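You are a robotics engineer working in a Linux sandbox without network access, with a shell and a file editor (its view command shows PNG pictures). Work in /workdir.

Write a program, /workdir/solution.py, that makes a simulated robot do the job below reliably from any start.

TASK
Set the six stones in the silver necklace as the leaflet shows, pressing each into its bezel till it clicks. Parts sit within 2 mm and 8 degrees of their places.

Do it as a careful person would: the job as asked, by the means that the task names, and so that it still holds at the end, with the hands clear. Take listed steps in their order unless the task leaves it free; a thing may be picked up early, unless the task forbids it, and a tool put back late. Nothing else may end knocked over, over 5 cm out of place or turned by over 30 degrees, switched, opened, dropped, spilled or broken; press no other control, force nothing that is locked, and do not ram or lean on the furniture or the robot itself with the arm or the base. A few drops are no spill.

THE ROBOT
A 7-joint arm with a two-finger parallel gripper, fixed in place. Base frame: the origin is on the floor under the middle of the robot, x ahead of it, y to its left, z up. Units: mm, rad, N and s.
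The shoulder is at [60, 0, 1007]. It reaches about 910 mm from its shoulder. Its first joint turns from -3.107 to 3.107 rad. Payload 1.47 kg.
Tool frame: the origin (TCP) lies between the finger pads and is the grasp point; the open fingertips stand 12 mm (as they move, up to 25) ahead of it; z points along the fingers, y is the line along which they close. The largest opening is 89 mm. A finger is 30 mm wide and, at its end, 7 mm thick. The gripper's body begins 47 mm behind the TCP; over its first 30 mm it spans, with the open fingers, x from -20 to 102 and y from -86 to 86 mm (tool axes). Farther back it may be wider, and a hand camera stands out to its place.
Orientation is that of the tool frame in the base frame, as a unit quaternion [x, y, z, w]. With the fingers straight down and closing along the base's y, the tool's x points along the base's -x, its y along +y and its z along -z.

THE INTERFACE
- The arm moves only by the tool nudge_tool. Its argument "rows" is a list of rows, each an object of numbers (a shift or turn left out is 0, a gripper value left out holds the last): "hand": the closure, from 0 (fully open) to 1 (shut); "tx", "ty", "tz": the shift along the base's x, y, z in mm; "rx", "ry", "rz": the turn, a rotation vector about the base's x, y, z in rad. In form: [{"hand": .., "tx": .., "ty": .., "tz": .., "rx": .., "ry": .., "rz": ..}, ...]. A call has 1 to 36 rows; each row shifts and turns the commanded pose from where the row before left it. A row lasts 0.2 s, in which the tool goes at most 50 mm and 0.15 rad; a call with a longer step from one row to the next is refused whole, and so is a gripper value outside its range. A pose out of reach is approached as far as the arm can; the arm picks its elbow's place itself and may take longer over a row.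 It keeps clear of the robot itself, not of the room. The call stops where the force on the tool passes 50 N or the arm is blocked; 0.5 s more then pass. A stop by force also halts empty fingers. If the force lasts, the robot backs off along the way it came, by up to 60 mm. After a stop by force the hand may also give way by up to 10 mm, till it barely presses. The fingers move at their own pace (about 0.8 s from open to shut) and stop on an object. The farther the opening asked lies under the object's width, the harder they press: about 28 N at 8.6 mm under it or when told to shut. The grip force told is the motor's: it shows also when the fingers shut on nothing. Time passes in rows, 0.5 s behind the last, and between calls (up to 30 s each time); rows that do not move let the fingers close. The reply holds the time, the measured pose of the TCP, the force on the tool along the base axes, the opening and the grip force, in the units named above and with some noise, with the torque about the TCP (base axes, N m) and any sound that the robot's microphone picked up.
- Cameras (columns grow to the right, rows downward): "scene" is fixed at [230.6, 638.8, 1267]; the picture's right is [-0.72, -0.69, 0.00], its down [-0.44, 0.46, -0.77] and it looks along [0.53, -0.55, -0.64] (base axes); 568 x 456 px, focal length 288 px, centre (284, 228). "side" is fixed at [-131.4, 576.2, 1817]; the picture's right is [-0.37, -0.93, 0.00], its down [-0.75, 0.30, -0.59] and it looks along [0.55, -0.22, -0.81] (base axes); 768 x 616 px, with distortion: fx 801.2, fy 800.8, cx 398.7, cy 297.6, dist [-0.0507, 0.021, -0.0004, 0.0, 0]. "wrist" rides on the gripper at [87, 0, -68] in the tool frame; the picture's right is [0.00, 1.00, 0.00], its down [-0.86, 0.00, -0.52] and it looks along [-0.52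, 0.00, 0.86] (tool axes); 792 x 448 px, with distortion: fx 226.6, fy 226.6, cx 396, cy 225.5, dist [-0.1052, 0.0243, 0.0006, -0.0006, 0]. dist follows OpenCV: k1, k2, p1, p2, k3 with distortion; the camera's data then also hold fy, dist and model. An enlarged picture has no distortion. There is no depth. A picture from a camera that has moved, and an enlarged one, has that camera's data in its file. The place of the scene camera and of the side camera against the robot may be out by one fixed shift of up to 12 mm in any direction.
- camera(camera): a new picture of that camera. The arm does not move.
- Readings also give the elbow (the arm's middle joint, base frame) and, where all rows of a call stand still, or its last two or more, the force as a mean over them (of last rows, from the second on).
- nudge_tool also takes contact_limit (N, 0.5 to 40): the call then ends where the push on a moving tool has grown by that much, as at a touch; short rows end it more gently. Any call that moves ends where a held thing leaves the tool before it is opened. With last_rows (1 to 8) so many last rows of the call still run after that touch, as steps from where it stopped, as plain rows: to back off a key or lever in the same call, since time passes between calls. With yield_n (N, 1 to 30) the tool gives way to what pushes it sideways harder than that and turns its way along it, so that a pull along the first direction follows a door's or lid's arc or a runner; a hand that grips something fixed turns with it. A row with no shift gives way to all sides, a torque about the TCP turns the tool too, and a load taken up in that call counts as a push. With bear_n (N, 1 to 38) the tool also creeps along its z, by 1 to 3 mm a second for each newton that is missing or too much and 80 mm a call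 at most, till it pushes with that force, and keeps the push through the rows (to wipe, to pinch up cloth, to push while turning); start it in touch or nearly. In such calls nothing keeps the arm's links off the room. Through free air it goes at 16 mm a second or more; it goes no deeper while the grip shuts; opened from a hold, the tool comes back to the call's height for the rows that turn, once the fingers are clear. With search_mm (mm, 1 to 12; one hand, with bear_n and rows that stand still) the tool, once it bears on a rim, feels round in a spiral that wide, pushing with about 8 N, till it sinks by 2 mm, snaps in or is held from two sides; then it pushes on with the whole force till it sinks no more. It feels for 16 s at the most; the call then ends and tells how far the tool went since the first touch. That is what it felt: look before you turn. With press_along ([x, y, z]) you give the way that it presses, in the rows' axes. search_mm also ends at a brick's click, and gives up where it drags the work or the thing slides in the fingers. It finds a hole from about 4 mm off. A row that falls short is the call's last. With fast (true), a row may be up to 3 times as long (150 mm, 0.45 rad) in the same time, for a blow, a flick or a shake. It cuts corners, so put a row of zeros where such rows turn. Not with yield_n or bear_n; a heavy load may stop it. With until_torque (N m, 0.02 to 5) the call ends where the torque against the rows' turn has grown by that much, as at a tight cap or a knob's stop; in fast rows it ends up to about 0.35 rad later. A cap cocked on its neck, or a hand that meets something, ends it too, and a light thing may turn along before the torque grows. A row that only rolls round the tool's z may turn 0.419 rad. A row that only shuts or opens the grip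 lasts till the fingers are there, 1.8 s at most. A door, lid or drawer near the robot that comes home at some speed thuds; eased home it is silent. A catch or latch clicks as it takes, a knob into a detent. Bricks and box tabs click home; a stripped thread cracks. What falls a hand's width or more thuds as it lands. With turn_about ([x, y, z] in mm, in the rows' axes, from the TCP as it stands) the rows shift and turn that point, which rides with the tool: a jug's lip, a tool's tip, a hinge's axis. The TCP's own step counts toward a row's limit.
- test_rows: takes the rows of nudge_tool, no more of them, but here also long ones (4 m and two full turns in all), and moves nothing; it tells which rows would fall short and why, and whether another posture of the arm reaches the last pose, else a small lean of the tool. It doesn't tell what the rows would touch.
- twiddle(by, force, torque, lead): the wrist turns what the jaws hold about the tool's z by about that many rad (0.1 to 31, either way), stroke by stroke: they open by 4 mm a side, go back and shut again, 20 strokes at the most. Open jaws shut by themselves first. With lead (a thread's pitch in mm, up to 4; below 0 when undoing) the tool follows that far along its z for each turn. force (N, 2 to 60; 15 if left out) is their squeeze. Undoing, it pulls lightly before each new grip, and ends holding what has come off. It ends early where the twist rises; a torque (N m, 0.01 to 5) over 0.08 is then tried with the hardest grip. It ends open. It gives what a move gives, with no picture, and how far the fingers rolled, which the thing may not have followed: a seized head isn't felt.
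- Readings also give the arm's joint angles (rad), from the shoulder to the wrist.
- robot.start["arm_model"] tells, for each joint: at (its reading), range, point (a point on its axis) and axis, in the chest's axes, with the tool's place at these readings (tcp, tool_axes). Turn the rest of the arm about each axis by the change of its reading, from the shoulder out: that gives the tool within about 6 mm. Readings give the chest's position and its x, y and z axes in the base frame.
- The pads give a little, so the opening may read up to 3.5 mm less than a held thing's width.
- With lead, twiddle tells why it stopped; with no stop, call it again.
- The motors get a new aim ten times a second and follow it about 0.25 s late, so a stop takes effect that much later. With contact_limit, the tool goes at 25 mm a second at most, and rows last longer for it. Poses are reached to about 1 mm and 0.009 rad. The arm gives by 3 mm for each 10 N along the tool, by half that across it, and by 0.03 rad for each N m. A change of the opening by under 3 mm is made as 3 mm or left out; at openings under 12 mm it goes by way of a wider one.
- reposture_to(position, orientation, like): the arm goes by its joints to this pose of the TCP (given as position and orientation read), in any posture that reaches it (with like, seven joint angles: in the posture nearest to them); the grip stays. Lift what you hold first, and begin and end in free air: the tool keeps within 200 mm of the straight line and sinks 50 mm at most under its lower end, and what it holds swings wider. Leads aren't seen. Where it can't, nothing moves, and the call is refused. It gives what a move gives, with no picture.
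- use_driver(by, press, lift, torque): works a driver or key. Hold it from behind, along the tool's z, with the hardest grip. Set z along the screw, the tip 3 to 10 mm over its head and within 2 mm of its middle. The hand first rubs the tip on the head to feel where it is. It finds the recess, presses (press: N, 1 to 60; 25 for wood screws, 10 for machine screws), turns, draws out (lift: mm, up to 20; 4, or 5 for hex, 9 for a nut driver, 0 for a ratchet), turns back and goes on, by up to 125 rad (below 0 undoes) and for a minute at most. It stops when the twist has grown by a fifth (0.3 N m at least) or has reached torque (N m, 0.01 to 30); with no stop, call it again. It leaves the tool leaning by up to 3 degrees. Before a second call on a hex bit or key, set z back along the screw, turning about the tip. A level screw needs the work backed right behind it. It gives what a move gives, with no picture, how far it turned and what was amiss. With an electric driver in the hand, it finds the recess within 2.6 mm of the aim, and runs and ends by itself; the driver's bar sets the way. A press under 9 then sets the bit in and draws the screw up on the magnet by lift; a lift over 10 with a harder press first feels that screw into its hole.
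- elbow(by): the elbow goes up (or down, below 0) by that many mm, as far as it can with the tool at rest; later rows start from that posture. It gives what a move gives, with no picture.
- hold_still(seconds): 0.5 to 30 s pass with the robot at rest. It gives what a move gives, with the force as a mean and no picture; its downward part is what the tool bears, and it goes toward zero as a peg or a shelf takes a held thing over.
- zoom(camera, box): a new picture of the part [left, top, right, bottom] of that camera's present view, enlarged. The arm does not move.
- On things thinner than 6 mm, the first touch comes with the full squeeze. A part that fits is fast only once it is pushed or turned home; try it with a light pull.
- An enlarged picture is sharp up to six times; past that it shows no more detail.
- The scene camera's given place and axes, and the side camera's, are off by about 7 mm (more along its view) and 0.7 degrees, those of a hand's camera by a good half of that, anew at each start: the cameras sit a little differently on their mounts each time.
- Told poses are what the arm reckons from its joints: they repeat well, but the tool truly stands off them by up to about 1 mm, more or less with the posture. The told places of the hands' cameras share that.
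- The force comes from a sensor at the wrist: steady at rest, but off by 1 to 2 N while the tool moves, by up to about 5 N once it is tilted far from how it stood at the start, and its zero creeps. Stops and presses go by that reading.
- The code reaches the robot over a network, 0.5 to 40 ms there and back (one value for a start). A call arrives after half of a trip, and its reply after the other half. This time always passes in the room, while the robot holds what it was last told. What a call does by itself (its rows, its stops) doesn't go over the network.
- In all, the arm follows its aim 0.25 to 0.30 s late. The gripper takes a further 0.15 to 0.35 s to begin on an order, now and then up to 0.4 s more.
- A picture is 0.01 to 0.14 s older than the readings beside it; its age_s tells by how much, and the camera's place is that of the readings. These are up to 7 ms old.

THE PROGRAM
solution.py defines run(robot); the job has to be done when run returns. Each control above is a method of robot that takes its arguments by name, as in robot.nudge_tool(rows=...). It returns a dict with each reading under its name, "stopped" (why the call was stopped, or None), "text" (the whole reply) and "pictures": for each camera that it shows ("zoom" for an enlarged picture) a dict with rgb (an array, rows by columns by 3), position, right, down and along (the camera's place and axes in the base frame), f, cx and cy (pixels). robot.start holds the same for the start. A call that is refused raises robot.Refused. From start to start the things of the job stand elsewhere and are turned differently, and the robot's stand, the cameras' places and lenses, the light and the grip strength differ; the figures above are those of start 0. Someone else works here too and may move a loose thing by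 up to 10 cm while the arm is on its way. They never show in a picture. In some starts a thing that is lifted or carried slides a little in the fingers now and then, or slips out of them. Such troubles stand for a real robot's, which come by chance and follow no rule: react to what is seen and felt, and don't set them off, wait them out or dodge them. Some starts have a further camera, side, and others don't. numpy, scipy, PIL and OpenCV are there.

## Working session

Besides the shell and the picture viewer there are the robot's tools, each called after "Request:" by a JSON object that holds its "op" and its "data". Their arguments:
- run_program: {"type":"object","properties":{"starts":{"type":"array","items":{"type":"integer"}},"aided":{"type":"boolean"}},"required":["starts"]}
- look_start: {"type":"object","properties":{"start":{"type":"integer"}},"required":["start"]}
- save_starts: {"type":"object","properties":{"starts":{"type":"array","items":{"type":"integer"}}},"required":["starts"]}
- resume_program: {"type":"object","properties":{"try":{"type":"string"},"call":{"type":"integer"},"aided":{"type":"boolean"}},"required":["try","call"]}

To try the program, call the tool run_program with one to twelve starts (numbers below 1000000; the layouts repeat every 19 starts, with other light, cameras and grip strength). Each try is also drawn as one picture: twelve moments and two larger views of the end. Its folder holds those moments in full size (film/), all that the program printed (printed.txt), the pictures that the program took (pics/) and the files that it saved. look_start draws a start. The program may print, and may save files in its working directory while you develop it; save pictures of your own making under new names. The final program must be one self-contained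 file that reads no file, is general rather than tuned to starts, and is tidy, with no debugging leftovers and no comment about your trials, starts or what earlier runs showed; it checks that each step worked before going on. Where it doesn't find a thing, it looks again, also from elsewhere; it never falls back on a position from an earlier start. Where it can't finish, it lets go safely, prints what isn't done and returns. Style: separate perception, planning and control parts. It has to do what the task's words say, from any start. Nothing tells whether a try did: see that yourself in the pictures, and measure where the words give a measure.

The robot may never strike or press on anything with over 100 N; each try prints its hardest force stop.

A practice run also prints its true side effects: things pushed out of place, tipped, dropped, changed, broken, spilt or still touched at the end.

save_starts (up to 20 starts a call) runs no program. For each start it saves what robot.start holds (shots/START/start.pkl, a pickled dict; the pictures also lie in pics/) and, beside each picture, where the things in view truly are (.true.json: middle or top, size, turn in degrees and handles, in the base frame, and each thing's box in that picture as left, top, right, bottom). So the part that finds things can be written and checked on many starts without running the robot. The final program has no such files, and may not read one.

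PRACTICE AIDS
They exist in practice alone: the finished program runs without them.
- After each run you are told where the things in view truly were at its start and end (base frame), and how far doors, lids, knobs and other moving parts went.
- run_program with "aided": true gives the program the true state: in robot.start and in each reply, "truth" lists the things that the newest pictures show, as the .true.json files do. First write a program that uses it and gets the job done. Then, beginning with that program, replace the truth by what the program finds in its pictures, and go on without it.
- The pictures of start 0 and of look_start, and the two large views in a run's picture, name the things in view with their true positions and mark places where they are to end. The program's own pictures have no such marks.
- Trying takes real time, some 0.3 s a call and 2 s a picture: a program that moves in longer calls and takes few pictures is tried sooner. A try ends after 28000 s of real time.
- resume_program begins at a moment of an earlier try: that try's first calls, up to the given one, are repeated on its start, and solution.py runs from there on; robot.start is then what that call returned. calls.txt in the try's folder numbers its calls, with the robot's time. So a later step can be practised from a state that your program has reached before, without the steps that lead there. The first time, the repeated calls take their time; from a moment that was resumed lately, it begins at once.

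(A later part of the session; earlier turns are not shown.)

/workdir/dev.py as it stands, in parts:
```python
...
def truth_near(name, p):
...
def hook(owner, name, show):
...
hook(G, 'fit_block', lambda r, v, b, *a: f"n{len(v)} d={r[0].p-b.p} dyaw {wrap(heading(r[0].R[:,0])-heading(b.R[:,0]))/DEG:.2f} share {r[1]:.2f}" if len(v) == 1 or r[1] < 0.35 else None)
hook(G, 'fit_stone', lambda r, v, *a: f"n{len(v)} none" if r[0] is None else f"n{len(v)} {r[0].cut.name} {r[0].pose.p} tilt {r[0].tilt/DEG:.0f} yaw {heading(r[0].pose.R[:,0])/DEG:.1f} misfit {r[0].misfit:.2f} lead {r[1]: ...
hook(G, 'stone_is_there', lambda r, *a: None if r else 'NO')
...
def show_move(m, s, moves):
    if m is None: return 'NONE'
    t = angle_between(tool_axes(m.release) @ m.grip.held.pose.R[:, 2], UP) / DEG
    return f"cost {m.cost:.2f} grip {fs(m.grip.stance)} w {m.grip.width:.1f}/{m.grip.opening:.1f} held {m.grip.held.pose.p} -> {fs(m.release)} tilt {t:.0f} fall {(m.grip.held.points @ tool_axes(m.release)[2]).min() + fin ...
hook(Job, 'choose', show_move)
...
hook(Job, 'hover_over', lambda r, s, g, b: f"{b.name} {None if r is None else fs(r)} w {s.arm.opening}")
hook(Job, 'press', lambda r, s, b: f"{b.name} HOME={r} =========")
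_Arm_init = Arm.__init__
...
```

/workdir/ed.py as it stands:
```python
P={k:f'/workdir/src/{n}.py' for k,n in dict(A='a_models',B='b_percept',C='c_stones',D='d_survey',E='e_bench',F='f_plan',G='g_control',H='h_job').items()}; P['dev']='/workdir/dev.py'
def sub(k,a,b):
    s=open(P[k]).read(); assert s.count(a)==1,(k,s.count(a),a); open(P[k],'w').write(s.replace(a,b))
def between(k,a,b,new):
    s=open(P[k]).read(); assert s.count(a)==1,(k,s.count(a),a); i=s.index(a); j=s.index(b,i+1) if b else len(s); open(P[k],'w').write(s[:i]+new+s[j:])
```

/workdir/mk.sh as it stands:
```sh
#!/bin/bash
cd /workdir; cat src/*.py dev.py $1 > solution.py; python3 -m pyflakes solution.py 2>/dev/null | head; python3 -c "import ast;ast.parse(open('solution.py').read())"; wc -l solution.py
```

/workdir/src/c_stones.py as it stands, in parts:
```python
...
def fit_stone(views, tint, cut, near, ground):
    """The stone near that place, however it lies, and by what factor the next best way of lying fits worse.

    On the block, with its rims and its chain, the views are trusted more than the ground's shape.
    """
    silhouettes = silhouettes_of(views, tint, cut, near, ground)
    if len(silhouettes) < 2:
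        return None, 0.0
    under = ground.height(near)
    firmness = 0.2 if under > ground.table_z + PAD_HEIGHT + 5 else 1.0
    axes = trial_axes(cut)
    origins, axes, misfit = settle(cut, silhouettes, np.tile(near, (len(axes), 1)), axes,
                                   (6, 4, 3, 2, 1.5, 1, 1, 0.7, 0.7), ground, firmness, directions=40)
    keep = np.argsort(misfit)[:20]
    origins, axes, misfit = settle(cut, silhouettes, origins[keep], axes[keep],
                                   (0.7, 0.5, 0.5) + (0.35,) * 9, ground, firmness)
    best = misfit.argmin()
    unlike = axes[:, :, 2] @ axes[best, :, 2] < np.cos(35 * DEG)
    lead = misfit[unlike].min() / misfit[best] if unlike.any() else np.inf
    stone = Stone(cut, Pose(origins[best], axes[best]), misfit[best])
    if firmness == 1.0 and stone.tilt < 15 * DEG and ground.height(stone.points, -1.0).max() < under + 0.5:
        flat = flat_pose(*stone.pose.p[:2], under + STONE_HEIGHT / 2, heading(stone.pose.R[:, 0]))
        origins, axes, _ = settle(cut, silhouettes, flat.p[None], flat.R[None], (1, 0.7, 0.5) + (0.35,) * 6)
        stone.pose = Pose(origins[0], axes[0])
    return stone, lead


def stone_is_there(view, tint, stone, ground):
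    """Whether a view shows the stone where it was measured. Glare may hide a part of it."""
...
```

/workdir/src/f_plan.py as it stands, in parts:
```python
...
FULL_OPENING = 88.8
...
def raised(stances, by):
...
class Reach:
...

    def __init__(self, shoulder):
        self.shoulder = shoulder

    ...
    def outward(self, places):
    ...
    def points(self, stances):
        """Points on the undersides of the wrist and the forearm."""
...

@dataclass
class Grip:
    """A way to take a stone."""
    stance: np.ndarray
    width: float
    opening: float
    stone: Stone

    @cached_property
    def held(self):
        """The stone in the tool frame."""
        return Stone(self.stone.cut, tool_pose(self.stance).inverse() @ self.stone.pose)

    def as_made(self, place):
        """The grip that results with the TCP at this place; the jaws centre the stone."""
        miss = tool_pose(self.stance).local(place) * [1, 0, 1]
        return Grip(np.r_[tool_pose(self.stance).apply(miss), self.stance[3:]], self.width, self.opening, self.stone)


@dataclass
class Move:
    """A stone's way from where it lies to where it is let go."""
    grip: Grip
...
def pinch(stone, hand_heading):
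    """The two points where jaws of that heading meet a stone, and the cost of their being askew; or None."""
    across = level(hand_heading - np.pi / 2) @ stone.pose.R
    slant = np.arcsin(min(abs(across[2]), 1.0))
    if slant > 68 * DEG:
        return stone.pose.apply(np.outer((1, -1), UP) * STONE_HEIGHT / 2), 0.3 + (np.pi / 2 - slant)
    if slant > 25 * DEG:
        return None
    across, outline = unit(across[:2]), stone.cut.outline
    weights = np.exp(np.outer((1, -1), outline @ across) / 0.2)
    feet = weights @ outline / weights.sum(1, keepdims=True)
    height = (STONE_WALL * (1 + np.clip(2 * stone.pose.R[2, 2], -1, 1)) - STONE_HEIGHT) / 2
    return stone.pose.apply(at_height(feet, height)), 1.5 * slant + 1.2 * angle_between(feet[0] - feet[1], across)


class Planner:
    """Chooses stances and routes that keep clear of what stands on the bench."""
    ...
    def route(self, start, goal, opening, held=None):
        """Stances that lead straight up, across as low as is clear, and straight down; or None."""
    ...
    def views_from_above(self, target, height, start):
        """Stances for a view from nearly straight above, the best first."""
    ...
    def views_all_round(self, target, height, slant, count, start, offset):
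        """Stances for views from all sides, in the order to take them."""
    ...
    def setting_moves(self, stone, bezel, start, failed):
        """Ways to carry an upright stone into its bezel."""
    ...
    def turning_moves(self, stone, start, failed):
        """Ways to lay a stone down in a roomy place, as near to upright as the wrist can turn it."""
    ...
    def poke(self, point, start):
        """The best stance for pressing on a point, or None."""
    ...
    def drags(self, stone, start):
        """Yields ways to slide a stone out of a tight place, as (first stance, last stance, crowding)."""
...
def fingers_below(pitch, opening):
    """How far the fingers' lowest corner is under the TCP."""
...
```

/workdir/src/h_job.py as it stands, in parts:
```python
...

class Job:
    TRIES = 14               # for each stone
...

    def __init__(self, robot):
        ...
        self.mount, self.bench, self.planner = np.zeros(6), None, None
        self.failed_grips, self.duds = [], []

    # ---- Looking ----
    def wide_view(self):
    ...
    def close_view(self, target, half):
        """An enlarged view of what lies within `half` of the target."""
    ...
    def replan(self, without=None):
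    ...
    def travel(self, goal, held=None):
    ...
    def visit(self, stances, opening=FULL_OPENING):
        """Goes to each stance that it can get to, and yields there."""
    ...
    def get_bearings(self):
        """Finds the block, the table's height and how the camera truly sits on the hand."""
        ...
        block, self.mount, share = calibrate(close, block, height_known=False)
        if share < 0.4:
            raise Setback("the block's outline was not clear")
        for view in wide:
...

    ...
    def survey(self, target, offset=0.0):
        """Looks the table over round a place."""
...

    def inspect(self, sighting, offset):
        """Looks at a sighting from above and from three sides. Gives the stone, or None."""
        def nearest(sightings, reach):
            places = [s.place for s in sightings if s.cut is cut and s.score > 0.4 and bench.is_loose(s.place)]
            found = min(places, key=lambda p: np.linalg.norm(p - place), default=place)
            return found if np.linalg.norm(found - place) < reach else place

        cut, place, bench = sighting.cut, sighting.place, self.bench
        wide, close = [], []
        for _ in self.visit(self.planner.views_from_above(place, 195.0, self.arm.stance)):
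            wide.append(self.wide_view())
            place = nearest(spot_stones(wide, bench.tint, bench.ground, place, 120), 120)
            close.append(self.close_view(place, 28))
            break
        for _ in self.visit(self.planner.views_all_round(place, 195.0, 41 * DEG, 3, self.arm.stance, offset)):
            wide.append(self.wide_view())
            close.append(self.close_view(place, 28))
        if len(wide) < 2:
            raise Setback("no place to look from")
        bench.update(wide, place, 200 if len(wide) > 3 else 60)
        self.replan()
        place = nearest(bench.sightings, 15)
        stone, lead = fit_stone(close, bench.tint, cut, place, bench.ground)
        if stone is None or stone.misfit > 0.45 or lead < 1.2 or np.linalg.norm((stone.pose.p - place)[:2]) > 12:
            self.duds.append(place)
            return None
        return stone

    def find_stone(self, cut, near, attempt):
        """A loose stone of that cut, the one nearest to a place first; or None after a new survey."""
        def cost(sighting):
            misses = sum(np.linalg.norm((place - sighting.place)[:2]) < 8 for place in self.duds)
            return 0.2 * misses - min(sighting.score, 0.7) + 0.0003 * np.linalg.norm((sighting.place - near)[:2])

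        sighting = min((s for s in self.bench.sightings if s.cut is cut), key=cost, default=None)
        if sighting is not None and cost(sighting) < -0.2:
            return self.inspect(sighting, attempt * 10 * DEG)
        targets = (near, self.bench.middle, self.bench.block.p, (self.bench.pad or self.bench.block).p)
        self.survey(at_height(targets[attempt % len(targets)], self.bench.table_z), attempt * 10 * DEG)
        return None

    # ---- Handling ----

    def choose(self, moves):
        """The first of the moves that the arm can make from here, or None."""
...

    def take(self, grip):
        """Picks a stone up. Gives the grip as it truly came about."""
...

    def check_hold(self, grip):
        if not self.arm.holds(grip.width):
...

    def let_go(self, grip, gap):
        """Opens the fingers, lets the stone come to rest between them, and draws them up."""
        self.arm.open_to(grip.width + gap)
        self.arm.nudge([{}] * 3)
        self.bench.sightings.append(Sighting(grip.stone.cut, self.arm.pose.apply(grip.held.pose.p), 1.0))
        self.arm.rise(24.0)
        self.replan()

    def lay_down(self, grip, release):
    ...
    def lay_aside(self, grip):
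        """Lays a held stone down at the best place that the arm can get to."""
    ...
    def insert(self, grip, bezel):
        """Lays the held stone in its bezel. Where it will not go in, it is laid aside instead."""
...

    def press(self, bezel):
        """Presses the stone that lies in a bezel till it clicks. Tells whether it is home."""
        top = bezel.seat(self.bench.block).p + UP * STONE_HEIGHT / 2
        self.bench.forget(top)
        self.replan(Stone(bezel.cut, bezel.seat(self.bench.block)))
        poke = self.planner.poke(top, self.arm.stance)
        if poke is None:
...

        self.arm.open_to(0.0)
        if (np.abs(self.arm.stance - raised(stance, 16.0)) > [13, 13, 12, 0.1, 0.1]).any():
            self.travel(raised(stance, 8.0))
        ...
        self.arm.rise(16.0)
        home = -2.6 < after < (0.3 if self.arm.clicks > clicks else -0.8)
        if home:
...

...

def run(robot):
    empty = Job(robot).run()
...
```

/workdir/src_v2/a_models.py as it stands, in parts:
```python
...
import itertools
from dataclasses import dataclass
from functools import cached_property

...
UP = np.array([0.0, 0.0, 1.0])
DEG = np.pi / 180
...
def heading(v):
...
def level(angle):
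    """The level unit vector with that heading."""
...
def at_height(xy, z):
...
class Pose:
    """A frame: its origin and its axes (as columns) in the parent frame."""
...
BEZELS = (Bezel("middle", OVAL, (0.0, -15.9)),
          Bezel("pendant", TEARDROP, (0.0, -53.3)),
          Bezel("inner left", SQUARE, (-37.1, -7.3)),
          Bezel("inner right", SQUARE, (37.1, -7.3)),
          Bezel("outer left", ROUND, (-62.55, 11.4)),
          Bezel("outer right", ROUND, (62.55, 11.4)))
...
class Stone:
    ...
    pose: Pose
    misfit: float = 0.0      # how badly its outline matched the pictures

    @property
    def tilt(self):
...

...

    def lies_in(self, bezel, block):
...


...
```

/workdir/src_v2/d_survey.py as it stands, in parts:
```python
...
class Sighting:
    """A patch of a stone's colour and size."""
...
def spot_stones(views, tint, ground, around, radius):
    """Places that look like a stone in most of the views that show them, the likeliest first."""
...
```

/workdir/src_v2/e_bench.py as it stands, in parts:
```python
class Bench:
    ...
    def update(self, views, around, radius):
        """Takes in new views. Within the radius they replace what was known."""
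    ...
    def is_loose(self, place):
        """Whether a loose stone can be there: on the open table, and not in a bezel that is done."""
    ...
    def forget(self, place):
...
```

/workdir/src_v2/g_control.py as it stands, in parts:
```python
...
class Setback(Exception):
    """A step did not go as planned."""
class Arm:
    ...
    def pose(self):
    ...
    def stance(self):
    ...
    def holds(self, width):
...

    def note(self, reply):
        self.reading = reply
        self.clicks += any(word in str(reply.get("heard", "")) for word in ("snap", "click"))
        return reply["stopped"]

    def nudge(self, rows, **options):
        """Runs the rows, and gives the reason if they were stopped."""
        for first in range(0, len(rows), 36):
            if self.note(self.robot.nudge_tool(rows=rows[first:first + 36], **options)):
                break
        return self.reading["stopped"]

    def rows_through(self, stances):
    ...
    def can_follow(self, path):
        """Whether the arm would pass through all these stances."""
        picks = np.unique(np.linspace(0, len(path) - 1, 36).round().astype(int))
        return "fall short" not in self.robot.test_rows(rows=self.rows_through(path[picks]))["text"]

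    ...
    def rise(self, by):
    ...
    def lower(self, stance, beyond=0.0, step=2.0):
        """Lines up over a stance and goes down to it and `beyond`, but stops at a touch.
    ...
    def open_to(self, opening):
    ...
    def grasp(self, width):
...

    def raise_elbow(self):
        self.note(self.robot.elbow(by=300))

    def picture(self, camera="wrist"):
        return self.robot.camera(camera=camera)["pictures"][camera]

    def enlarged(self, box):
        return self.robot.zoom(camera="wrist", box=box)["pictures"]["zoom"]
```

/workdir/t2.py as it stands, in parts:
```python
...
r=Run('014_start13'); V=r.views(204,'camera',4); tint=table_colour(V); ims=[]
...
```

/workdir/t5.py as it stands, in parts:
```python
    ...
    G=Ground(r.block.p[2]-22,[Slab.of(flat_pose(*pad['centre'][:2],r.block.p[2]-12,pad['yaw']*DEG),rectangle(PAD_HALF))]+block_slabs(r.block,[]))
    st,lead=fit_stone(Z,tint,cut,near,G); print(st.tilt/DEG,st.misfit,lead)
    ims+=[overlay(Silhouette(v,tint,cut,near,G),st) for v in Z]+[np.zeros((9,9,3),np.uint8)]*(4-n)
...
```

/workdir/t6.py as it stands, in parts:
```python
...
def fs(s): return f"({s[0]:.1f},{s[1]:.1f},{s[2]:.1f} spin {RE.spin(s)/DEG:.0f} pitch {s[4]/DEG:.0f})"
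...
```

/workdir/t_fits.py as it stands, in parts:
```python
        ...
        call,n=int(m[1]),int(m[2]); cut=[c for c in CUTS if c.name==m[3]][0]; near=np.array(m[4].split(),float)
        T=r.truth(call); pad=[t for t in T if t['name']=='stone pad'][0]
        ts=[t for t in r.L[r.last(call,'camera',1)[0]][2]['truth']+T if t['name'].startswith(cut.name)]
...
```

View /workdir/v/m.png

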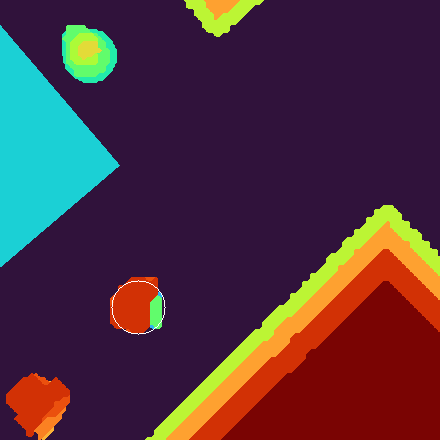

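```bash
cd /workdir && cat > e13.py <<'E'
from ed import *
# ---- control
sub('G',"""    def note(self, reply):
        self.reading = reply
        self.clicks += any(word in str(reply.get("heard", "")) for word in ("snap", "click"))
        return reply["stopped"]

    def nudge(self, rows, **options):
        \"\"\"Runs the rows, and gives the reason if they were stopped.\"\"\"
        for first in range(0, len(rows), 36):
            if self.note(self.robot.nudge_tool(rows=rows[first:first + 36], **options)):
                break
        return self.reading["stopped"]
""","""    def call(self, control, **arguments):
        try:
            reply = getattr(self.robot, control)(**arguments)
        except self.robot.Refused as refusal:
            raise Setback(f"{control} was refused ({refusal})") from refusal
        self.clicks += any(word in str(reply.get("heard", "")) for word in ("snap", "click"))
        return reply

    def nudge(self, rows, **options):
        \"\"\"Runs the rows, and gives the reason if they were stopped.\"\"\"
        for first in range(0, len(rows), 36):
            self.reading = self.call("nudge_tool", rows=rows[first:first + 36], **options)
            if self.reading["stopped"]:
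                break
        return self.reading["stopped"]
""")
sub('G','self.robot.test_rows(rows=self.rows_through(path[picks]))["text"]','self.call("test_rows", rows=self.rows_through(path[picks]))["text"]')
sub('G',"        self.note(self.robot.elbow(by=300))",'        self.reading = self.call("elbow", by=300)')
sub('G',"""    def picture(self, camera="wrist"):
        return self.robot.camera(camera=camera)["pictures"][camera]
""","""    def picture(self):
        return self.call("camera", camera="wrist")["pictures"]["wrist"]
""")
sub('G','self.robot.zoom(camera="wrist", box=box)','self.call("zoom", camera="wrist", box=box)')
sub('G',"""    def raise_elbow(self):""","""    def tug(self):
        \"\"\"Lifts what is held with a light pull. Tells whether it came along.\"\"\"
        return not self.nudge([{"tz": 1.0}] * 8 + [{}], contact_limit=3.0)

    def slide(self, shift):
        \"\"\"Moves level, with the fingertips lightly on what they touch.\"\"\"
        self.nudge([{}] * 3, bear_n=4, press_along=[0, 0, -1])
        self.nudge([{"tx": shift[0] / 12, "ty": shift[1] / 12}] * 12 + [{}], contact_limit=12.0)

    def raise_elbow(self):""")

# ---- job
sub('A',"""    misfit: float = 0.0      # how badly its outline matched the pictures
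""","""    misfit: float = 0.0      # how badly its outline matched the pictures
    doubtful: bool = False   # whether another way of lying matched nearly as well
""")
sub('C',"""    \"\"\"The stone near that place, however it lies, and by what factor the next best way of lying fits worse.
""","""    \"\"\"The stone near that place, however it lies; or None.
""")
sub('C',"        return None, 0.0\n","        return None\n")
sub('C',"""    lead = misfit[unlike].min() / misfit[best] if unlike.any() else np.inf
    stone = Stone(cut, Pose(origins[best], axes[best]), misfit[best])
""","""    stone = Stone(cut, Pose(origins[best], axes[best]), misfit[best], (misfit[unlike] < 1.2 * misfit[best]).any())
""")
sub('C',"    return stone, lead\n","    return stone\n")

between('H',"class Job:","    def __init__","""@dataclass
class Progress:
    \"\"\"What has been tried with the stone at hand, so that the same thing is not tried for ever.\"\"\"
    near: np.ndarray                                  # where the stone should be
    clicks: int                                       # the clicks that were heard before it was begun
    duds: list = field(default_factory=list)          # places where a close look was of no use
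    alarms: list = field(default_factory=list)        # places from which the stone seemed to have gone
    failed_grips: list = field(default_factory=list)
    pressed_again: bool = False
    drags: int = 0


def count_near(places, place, reach):
    return sum(np.linalg.norm((other - place)[:2]) < reach for other in places)


class Job:
    TRIES = 28               # for each stone
    HOVER = 9.0              # the height from which a stone is lowered into its bezel
    MISHAPS = (Setback, ValueError, IndexError, cv2.error)

""")
sub('A',"from dataclasses import dataclass\n","from dataclasses import dataclass, field\n")
sub('H',"        self.failed_grips, self.duds = [], []\n","        self.progress, self.grip = None, None\n")
sub('H',"        if share < 0.4:\n","        if share < 0.55:\n")
between('H',"    def inspect(self, sighting, offset):","    # ---- Handling","""    def inspect(self, sighting, offset):
        \"\"\"Looks at a sighting from above and from three sides. Gives the stone, or None.\"\"\"
        def nearest(sightings, least):
            places = [s.place for s in sightings if s.cut is cut and s.score > least and bench.is_loose(s.place)]
            return min(places, key=lambda p: np.linalg.norm(p - place), default=None)

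        cut, place, bench = sighting.cut, sighting.place, self.bench
        wide, close = [], []
        for _ in self.visit(self.planner.views_from_above(place, 195.0, self.arm.stance)):
            wide.append(self.wide_view())
            found = nearest(spot_stones(wide, bench.tint, bench.ground, place, 120), 0.4)
            place = place if found is None else found
            close.append(self.close_view(place, 28))
            break
        for _ in self.visit(self.planner.views_all_round(place, 195.0, 41 * DEG, 3, self.arm.stance, offset)):
            wide.append(self.wide_view())
            close.append(self.close_view(place, 28))
        if len(wide) < 2:
            return None
        bench.update(wide, place, 200 if len(wide) > 3 else 60)
        self.replan()
        found = nearest(bench.sightings, 0.0)
        if found is None or np.linalg.norm(found - place) > 15:
            return None
        stone = fit_stone(close, bench.tint, cut, found, bench.ground)
        fits = stone is not None and stone.misfit < 0.45 and np.linalg.norm((stone.pose.p - found)[:2]) < 12
        return stone if fits else None

    def find_stone(self, cut, attempt):
        \"\"\"A loose stone of that cut; or None, after a look that may help the next time.\"\"\"
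        def cost(sighting):
            return (0.2 * count_near(duds, sighting.place, 8.0) - min(sighting.score, 0.7)
                    + 0.0003 * np.linalg.norm((sighting.place - near)[:2]))

        bench, near, duds = self.bench, self.progress.near, self.progress.duds
        sighting = min((s for s in bench.sightings if s.cut is cut), key=cost, default=None)
        if sighting is not None and cost(sighting) < -0.2:
            stone = self.inspect(sighting, attempt * 10 * DEG)
            if stone is not None and (not stone.doubtful or count_near(duds, stone.pose.p, 12.0)):
                return stone
            duds.append(sighting.place)
            return None
        aside = 170 * level(self.arm.reach.outward(bench.middle) + np.pi / 2)
        targets = (near, bench.middle, bench.middle + aside, near, bench.middle - aside)
        del duds[:len(duds) // 3]
        self.survey(at_height(targets[attempt % len(targets)], bench.table_z), attempt * 10 * DEG)
        return None

""")
between('H',"    def take(self, grip):","    def check_hold","""    def check_place(self, stone):
        \"\"\"Looks whether the stone under the hand is still there. A second alarm at one place is not believed.\"\"\"
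        if count_near(self.progress.alarms, stone.pose.p, 3.0):
            return
        if not stone_is_there(self.close_view(stone.pose.p, 28), self.bench.tint, stone, self.planner.ground):
            self.progress.alarms.append(stone.pose.p)
            raise Setback("the stone is no longer where it was")

    def take(self, grip):
        \"\"\"Closes the fingers on a stone. Gives the grip as it truly came about.\"\"\"
        stone, failed = grip.stone, self.progress.failed_grips
        self.arm.open_to(grip.opening)
        clear = stone.points[:, 2].max() + 6 + fingers_below(grip.stance[4], grip.width)
        self.travel(raised(grip.stance, clear - grip.stance[2]))
        self.check_place(stone)
        failed.append(grip.stance)
        if self.arm.lower(grip.stance, 0.2) > 1.8:
            raise Setback("the fingers met something on the way down")
        if self.arm.reading["stopped"]:
            self.arm.rise(0.6)
        grip = grip.as_made(self.arm.pose.p)
        self.arm.grasp(grip.width)
        if not self.arm.holds(grip.width):
            raise Setback("the fingers did not close on the stone")
        failed.pop()
        self.bench.forget(stone.pose.p)
        self.grip = grip
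        return grip

    def drag(self, stone, crowding):
        \"\"\"Slides a stone toward the open, if that crowds the hand less than given. Tells whether it tried.\"\"\"
        for first, last, cost in itertools.islice(self.planner.drags(stone, self.arm.stance), 6):
            path = self.planner.route(self.arm.stance, first, 0.0)
            if cost < crowding and path is not None and self.arm.can_follow(np.vstack([path, last])):
                self.progress.drags += 1
                self.arm.open_to(0.0)
                self.travel(raised(first, 8.0))
                if abs(self.arm.lower(first, 3.0, 1.5)) < 2.5:
                    self.arm.slide(last - first)
                self.arm.rise(20.0)
                self.replan()
                return True
        return False

""")
sub('H',"""        self.arm.open_to(grip.width + gap)
        self.arm.nudge([{}] * 3)
""","""        self.arm.open_to(grip.width + gap)
        self.arm.nudge([{}] * 3)
        self.grip = None
""")
between('H',"    def press(self, bezel):","        top = bezel.seat","""    def press(self, bezel, seen=False):
        \"\"\"Presses the stone that lies in a bezel till it clicks, and feels whether it is home.

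        Without a click, the height of its top counts only if the stone was seen to lie right.
        \"\"\"
""")
between('H',"        poke = self.planner.poke(top, self.arm.stance)","        self.arm.open_to(0.0)\n        if (np","""        stance, clicks = self.planner.poke(top, self.arm.stance), self.arm.clicks
        if stance is None:
            raise Setback("the bezel is out of reach")
""")
between('H',"        home = -2.6 < after","def run(robot):","""        highest = 0.3 if self.arm.clicks > self.progress.clicks else -0.8 if seen else -np.inf
        if -2.6 < after < highest:
            self.bench.filled.append(bezel)
        else:
            self.bench.sightings.append(Sighting(bezel.cut, top - UP * 5, 1.0))
        self.replan()

    def recover(self):
        \"\"\"After a setback: lays down what is held, and draws the hand up.\"\"\"
        grip, self.grip = self.grip, None
        if grip is not None and self.arm.holds(grip.width):
            try:
                return self.lay_aside(grip)
            except self.MISHAPS:
                here = self.arm.stance
                self.arm.lower(raised(here, self.bench.table_z + fingers_below(here[4], grip.width) - here[2]))
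        if self.arm.opening < 60:
            self.arm.open_to(min(self.arm.opening + 10, 45))
        self.arm.rise(25.0)
        self.replan()

    # ---- The order of the work ----

    def plan_for(self, stone, bezels):
        \"\"\"The move into one of the bezels, with that bezel; else the best move to an open place, with None.\"\"\"
        start, failed = self.arm.stance, self.progress.failed_grips
        if stone.tilt < 6 * DEG and not stone.doubtful:
            for bezel in bezels:
                move = self.choose(m for m in self.planner.setting_moves(stone, bezel, start, failed) if m.cost < 1.5)
                if move is not None:
                    return move, bezel
        return self.choose(self.planner.turning_moves(stone, start, failed)), None

    def advance(self, stone):
        \"\"\"Takes a stone one step on its way.\"\"\"
        bench, progress = self.bench, self.progress
        bezels = [bezel for bezel in BEZELS if bezel.cut is stone.cut and bezel not in bench.filled]
        seat = next((bezel for bezel in bezels if stone.lies_in(bezel, bench.block)), None)
        if seat is not None and not progress.pressed_again:
            progress.pressed_again = True
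            return self.press(seat, seen=True)
        self.replan(stone)
        move, bezel = self.plan_for(stone, bezels)
        crowding = np.inf if move is None else move.crowding
        if seat is None and crowding > 1.5 and progress.drags < 4 and self.drag(stone, crowding - 0.5):
            return
        if move is None:
            progress.duds.append(stone.pose.p)
            raise Setback("no way to take the stone")
        grip = self.take(move.grip)
        progress.pressed_again = False
        if seat is not None and not self.arm.tug():
            bench.filled.append(seat)
            self.let_go(grip, Planner.RELEASE_GAP)
        elif bezel is None:
            self.lay_down(grip, move.release)
        elif self.insert(grip, bezel):
            self.press(bezel)

    def set_stone(self, cut):
        \"\"\"Fills one more bezel of that cut. Tells whether it did.\"\"\"
        done, self.progress = len(self.bench.filled), Progress(self.bench.middle, self.arm.clicks)
        for attempt in range(self.TRIES):
            stone = None
            try:
                stone = self.find_stone(cut, attempt)
                if stone is not None:
                    self.advance(stone)
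            except self.MISHAPS as mishap:
                print(f"{cut.name}: {mishap}")
                self.recover()
            if len(self.bench.filled) > done:
                return True
            if stone is not None:
                self.progress.near = self.arm.pose.p
        return False

    def run(self):
        \"\"\"Does the job, and gives the bezels that stayed empty.\"\"\"
        for _ in range(4):
            try:
                self.get_bearings()
                self.survey(at_height((self.bench.pad or self.bench.block).p, self.bench.table_z))
                break
            except self.MISHAPS as mishap:
                print(f"Getting my bearings: {mishap}")
                self.arm.rise(30.0)
        else:
            return list(BEZELS)
        for bezel in BEZELS:
            if not self.set_stone(bezel.cut):
                break
        self.arm.rise(100.0)
        self.arm.open_to(FULL_OPENING)
        return [bezel for bezel in BEZELS if bezel not in self.bench.filled]


""")
sub('H',"""            stone = self.inspect(sighting, attempt * 10 * DEG)
""","""            stone = self.inspect(sighting, attempt * 10 * DEG)
""")
sub('dev','f"n{len(v)} none" if r[0] is None else f"n{len(v)} {r[0].cut.name} {r[0].pose.p} tilt {r[0].tilt/DEG:.0f} yaw {heading(r[0].pose.R[:,0])/DEG:.1f} misfit {r[0].misfit:.2f} lead {r[1]:.1f} " + truth_near(r[0].cut.name, r[0].pose.p))','f"n{len(v)} none" if r is None else f"n{len(v)} {r.cut.name} {r.pose.p} tilt {r.tilt/DEG:.0f} yaw {heading(r.pose.R[:,0])/DEG:.1f} misfit {r.misfit:.2f} lead {1 if r.doubtful else 9} " + truth_near(r.cut.name, r.pose.p))')
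sub('dev','''hook(Job, 'press', lambda r, s, b: f"{b.name} HOME={r} =========")''','''hook(Job, 'press', lambda r, s, b, **k: f"{b.name} HOME={b in s.bench.filled} {k} =========")
hook(Job, 'drag', lambda r, s, st, c: f"{r} crowding {c:.2f} now {fs(s.arm.stance)}")
hook(Arm, 'slide', lambda r, s, sh: f"{sh[:2]} at {fs(s.stance)} F {s.reading['wrist_force']}")
hook(Arm, 'tug', lambda r, s: f"{r} F {s.reading['wrist_force']}")
_recover = Job.recover
def _rec(s):
    e = __import__('sys').exc_info()[1]
    if not isinstance(e, Setback): traceback.print_exc(file=__import__('sys').stdout)
    return _recover(s)
Job.recover = _rec''')
sub('dev','return f"cost {m.cost:.2f} grip','return f"cost {m.cost:.2f}/{m.crowding:.1f} grip')
E
python3 e13.py && sed -i 's/st,lead=fit_stone(\(.*\)near+\[1,-1,1\],G)/st=fit_stone(\1near+[1,-1,1],G); lead=1 if st.doubtful else 9/' t_fits.py && sed -i 's/st,lead=fit_stone(Z,tint,cut,near,G);/st=fit_stone(Z,tint,cut,near,G); lead=st.doubtful;/' t5.py && sed -i 's/st,lead=fit_stone/st=fit_stone/' t6.py && grep -n 'field' src/*.py | head -20; ./mk.sh
```

```text
src/a_models.py:7:from dataclasses import dataclass, field
src/a_models.py:235:    def read(self, field, points):
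src/a_models.py:237:        return ndimage.map_coordinates(field, at.reshape(-1, 2).T, order=1, mode="nearest").reshape(at.shape[:-1])
src/a_models.py:245:    field: np.ndarray
src/a_models.py:253:        return self.grid.read(self.field, self.top.local(points))
src/a_models.py:296:        slabs.append(Slab(rim.top, rim.grid, np.abs(rim.field) - 0.85))
src/h_job.py:10:    duds: list = field(default_factory=list)          # places where a close look was of no use
src/h_job.py:11:    alarms: list = field(default_factory=list)        # places from which the stone seemed to have gone
src/h_job.py:12:    failed_grips: list = field(default_factory=list)
1938 solution.py
```

```bash
cd /workdir && cat > e14.py <<'E'
from ed import *
sub('G',"contact_limit=3.0)","contact_limit=4.0)")
sub('H',"    drags: int = 0\n","    doubted: bool = False\n    drags: int = 0\n")
sub('H',"""        if stone.tilt < 6 * DEG and not stone.doubtful:
""","""        clearer_view_first = stone.doubtful and not self.progress.doubted
        self.progress.doubted |= stone.doubtful
        if stone.tilt < 6 * DEG and not clearer_view_first:
""")
E
python3 e14.py; ./mk.sh; sed -i 's/^        T=r.truth(call); pad/        if os.environ.get("K") and m[3][0] not in os.environ["K"]: continue\n        T=r.truth(call); pad/' t_fits.py; K=y python3 t_fits.py $(ls runs | grep 016_) 015_start0 | cut -c1-110
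```

```text
1941 solution.py
start0 512 yel true 0 old 0 0.15 2.0 new 0 0.06 9.0 [-1.55 -0.29  0.  ] 0.6 
start0 551 yel true 90 old 93 0.05 4.2 new 93 0.05 9.0 [ 0.11 -0.28 -0.44] 0.5 
start0 583 yel true 0 old 0 0.06 2.9 new 0 0.06 9.0 [-0.22 -0.58  0.  ] 0.6 
start1 420 yel true 0 old 0 0.08 2.4 new 0 0.09 9.0 [-0.17  1.73  0.25] 0.6 
start1 460 yel true 180 old 179 0.03 5.4 new 180 0.03 9.0 [0.32 1.51 0.26] 0.6 
start1 492 yel true 90 old 88 0.06 3.3 new 88 0.06 9.0 [0.16 1.71 0.02] 0.7 
start1 524 yel true 0 old 0 0.07 2.9 new 0 0.08 9.0 [-0.    1.    0.25] 0.7 
start10 330 yel true 122 old 120 0.05 4.1 new 120 0.05 9.0 [-0.96 -0.   -0.1 ] 0.7 
start10 362 yel true 0 old 0 0.23 1.3 new 0 0.13 9.0 [-1.45  0.77  0.45] 0.5 
start10 395 yel true 0 old 0 0.21 1.4 new 0 0.11 9.0 [-0.98  0.83  0.45] 0.7 
start10 434 yel true 0 old 0 0.12 2.1 new 0 0.09 9.0 [-0.84  0.87  0.45] 0.5 
start12 383 yel true 0 old 0 0.19 1.4 new 0 0.07 9.0 [0.21 0.81 0.1 ] 0.7 
start12 423 yel true 0 old 0 0.07 3.0 new 0 0.07 9.0 [-0.15  0.56  0.1 ] 0.7 
start17 309 yel true 0 old 0 0.11 2.4 new 0 0.05 9.0 [-0.33  0.34 -0.05] 0.5 
start17 349 yel true 157 old 160 0.08 1.4 new 160 0.09 9.0 [-0.15  0.92 -0.95] 0.4 
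start17 382 yel true 122 old 120 0.08 2.5 new 122 0.02 9.0 [-0.11  0.16 -0.67] 0.6 
start17 414 yel true 0 old 0 0.16 1.7 new 0 0.07 9.0 [-0.4   0.77 -0.05] 0.5 
start18 369 yel true 0 old 0 0.18 1.5 new 0 0.13 9.0 [-0.57 -0.57  0.25] 0.5 
start18 409 yel true 0 old 0 0.17 1.4 new 0 0.06 9.0 [-0.1  -0.8   0.25] 0.5 
start2 379 yel true 0 old 0 0.18 1.4 new 0 0.07 9.0 [ 0.38 -0.43  0.1 ] 0.5 
start2 419 yel true 0 old 0 0.08 2.6 new 0 0.08 9.0 [ 0.22 -0.54  0.1 ] 0.5 
start3 577 yel true 0 old 139 0.43 1.0 new 0 0.07 9.0 [-0.11  0.34 -0.25] 0.5 
start3 595 yel true 0 old 0 0.13 1.7 new 0 0.07 9.0 [-0.06  0.89 -0.25] 0.5 
start3 635 yel true 0 old 21 0.49 1.0 new 0 0.06 9.0 [-0.04  0.24 -0.25] 0.4 
start3 712 yel true 0 old 0 0.13 1.7 new 0 0.05 9.0 [-0.27  0.26 -0.25] 0.5 
start6 317 yel true 0 old 0 0.08 2.7 new 0 0.07 9.0 [-0.38  0.46  0.15] 0.6 
start6 357 yel true 0 old 0 0.17 1.6 new 0 0.06 9.0 [-0.31  0.35  0.15] 0.7 
start8 423 yel true 0 old 0 0.14 2.0 new 0 0.08 9.0 [-0.54  1.45 -0.2 ] 0.5 
start8 463 yel true 0 old 0 0.18 1.5 new 0 0.09 9.0 [-0.77  1.25 -0.2 ] 0.4 
start0 131 yel true 90 old 93 0.26 1.2 new 92 0.05 9.0 [ 0.17 -0.08 -0.54] 0.5 
start0 149 yel true 90 old 96 0.32 1.1 new 91 0.05 9.0 [-0.18  0.02 -0.56] 0.5 
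start0 167 yel true 90 old 93 0.27 1.2 new 91 0.10 9.0 [ 0.35 -0.3  -0.55] 0.4 
start0 185 yel true 90 old 165 0.33 1.1 new 91 0.06 9.0 [-0.23 -0.04 -0.58] 0.5 
start0 203 yel true 90 old 91 0.28 1.2 new 91 0.06 9.0 [ 0.25 -0.01 -0.56] 0.5 
```

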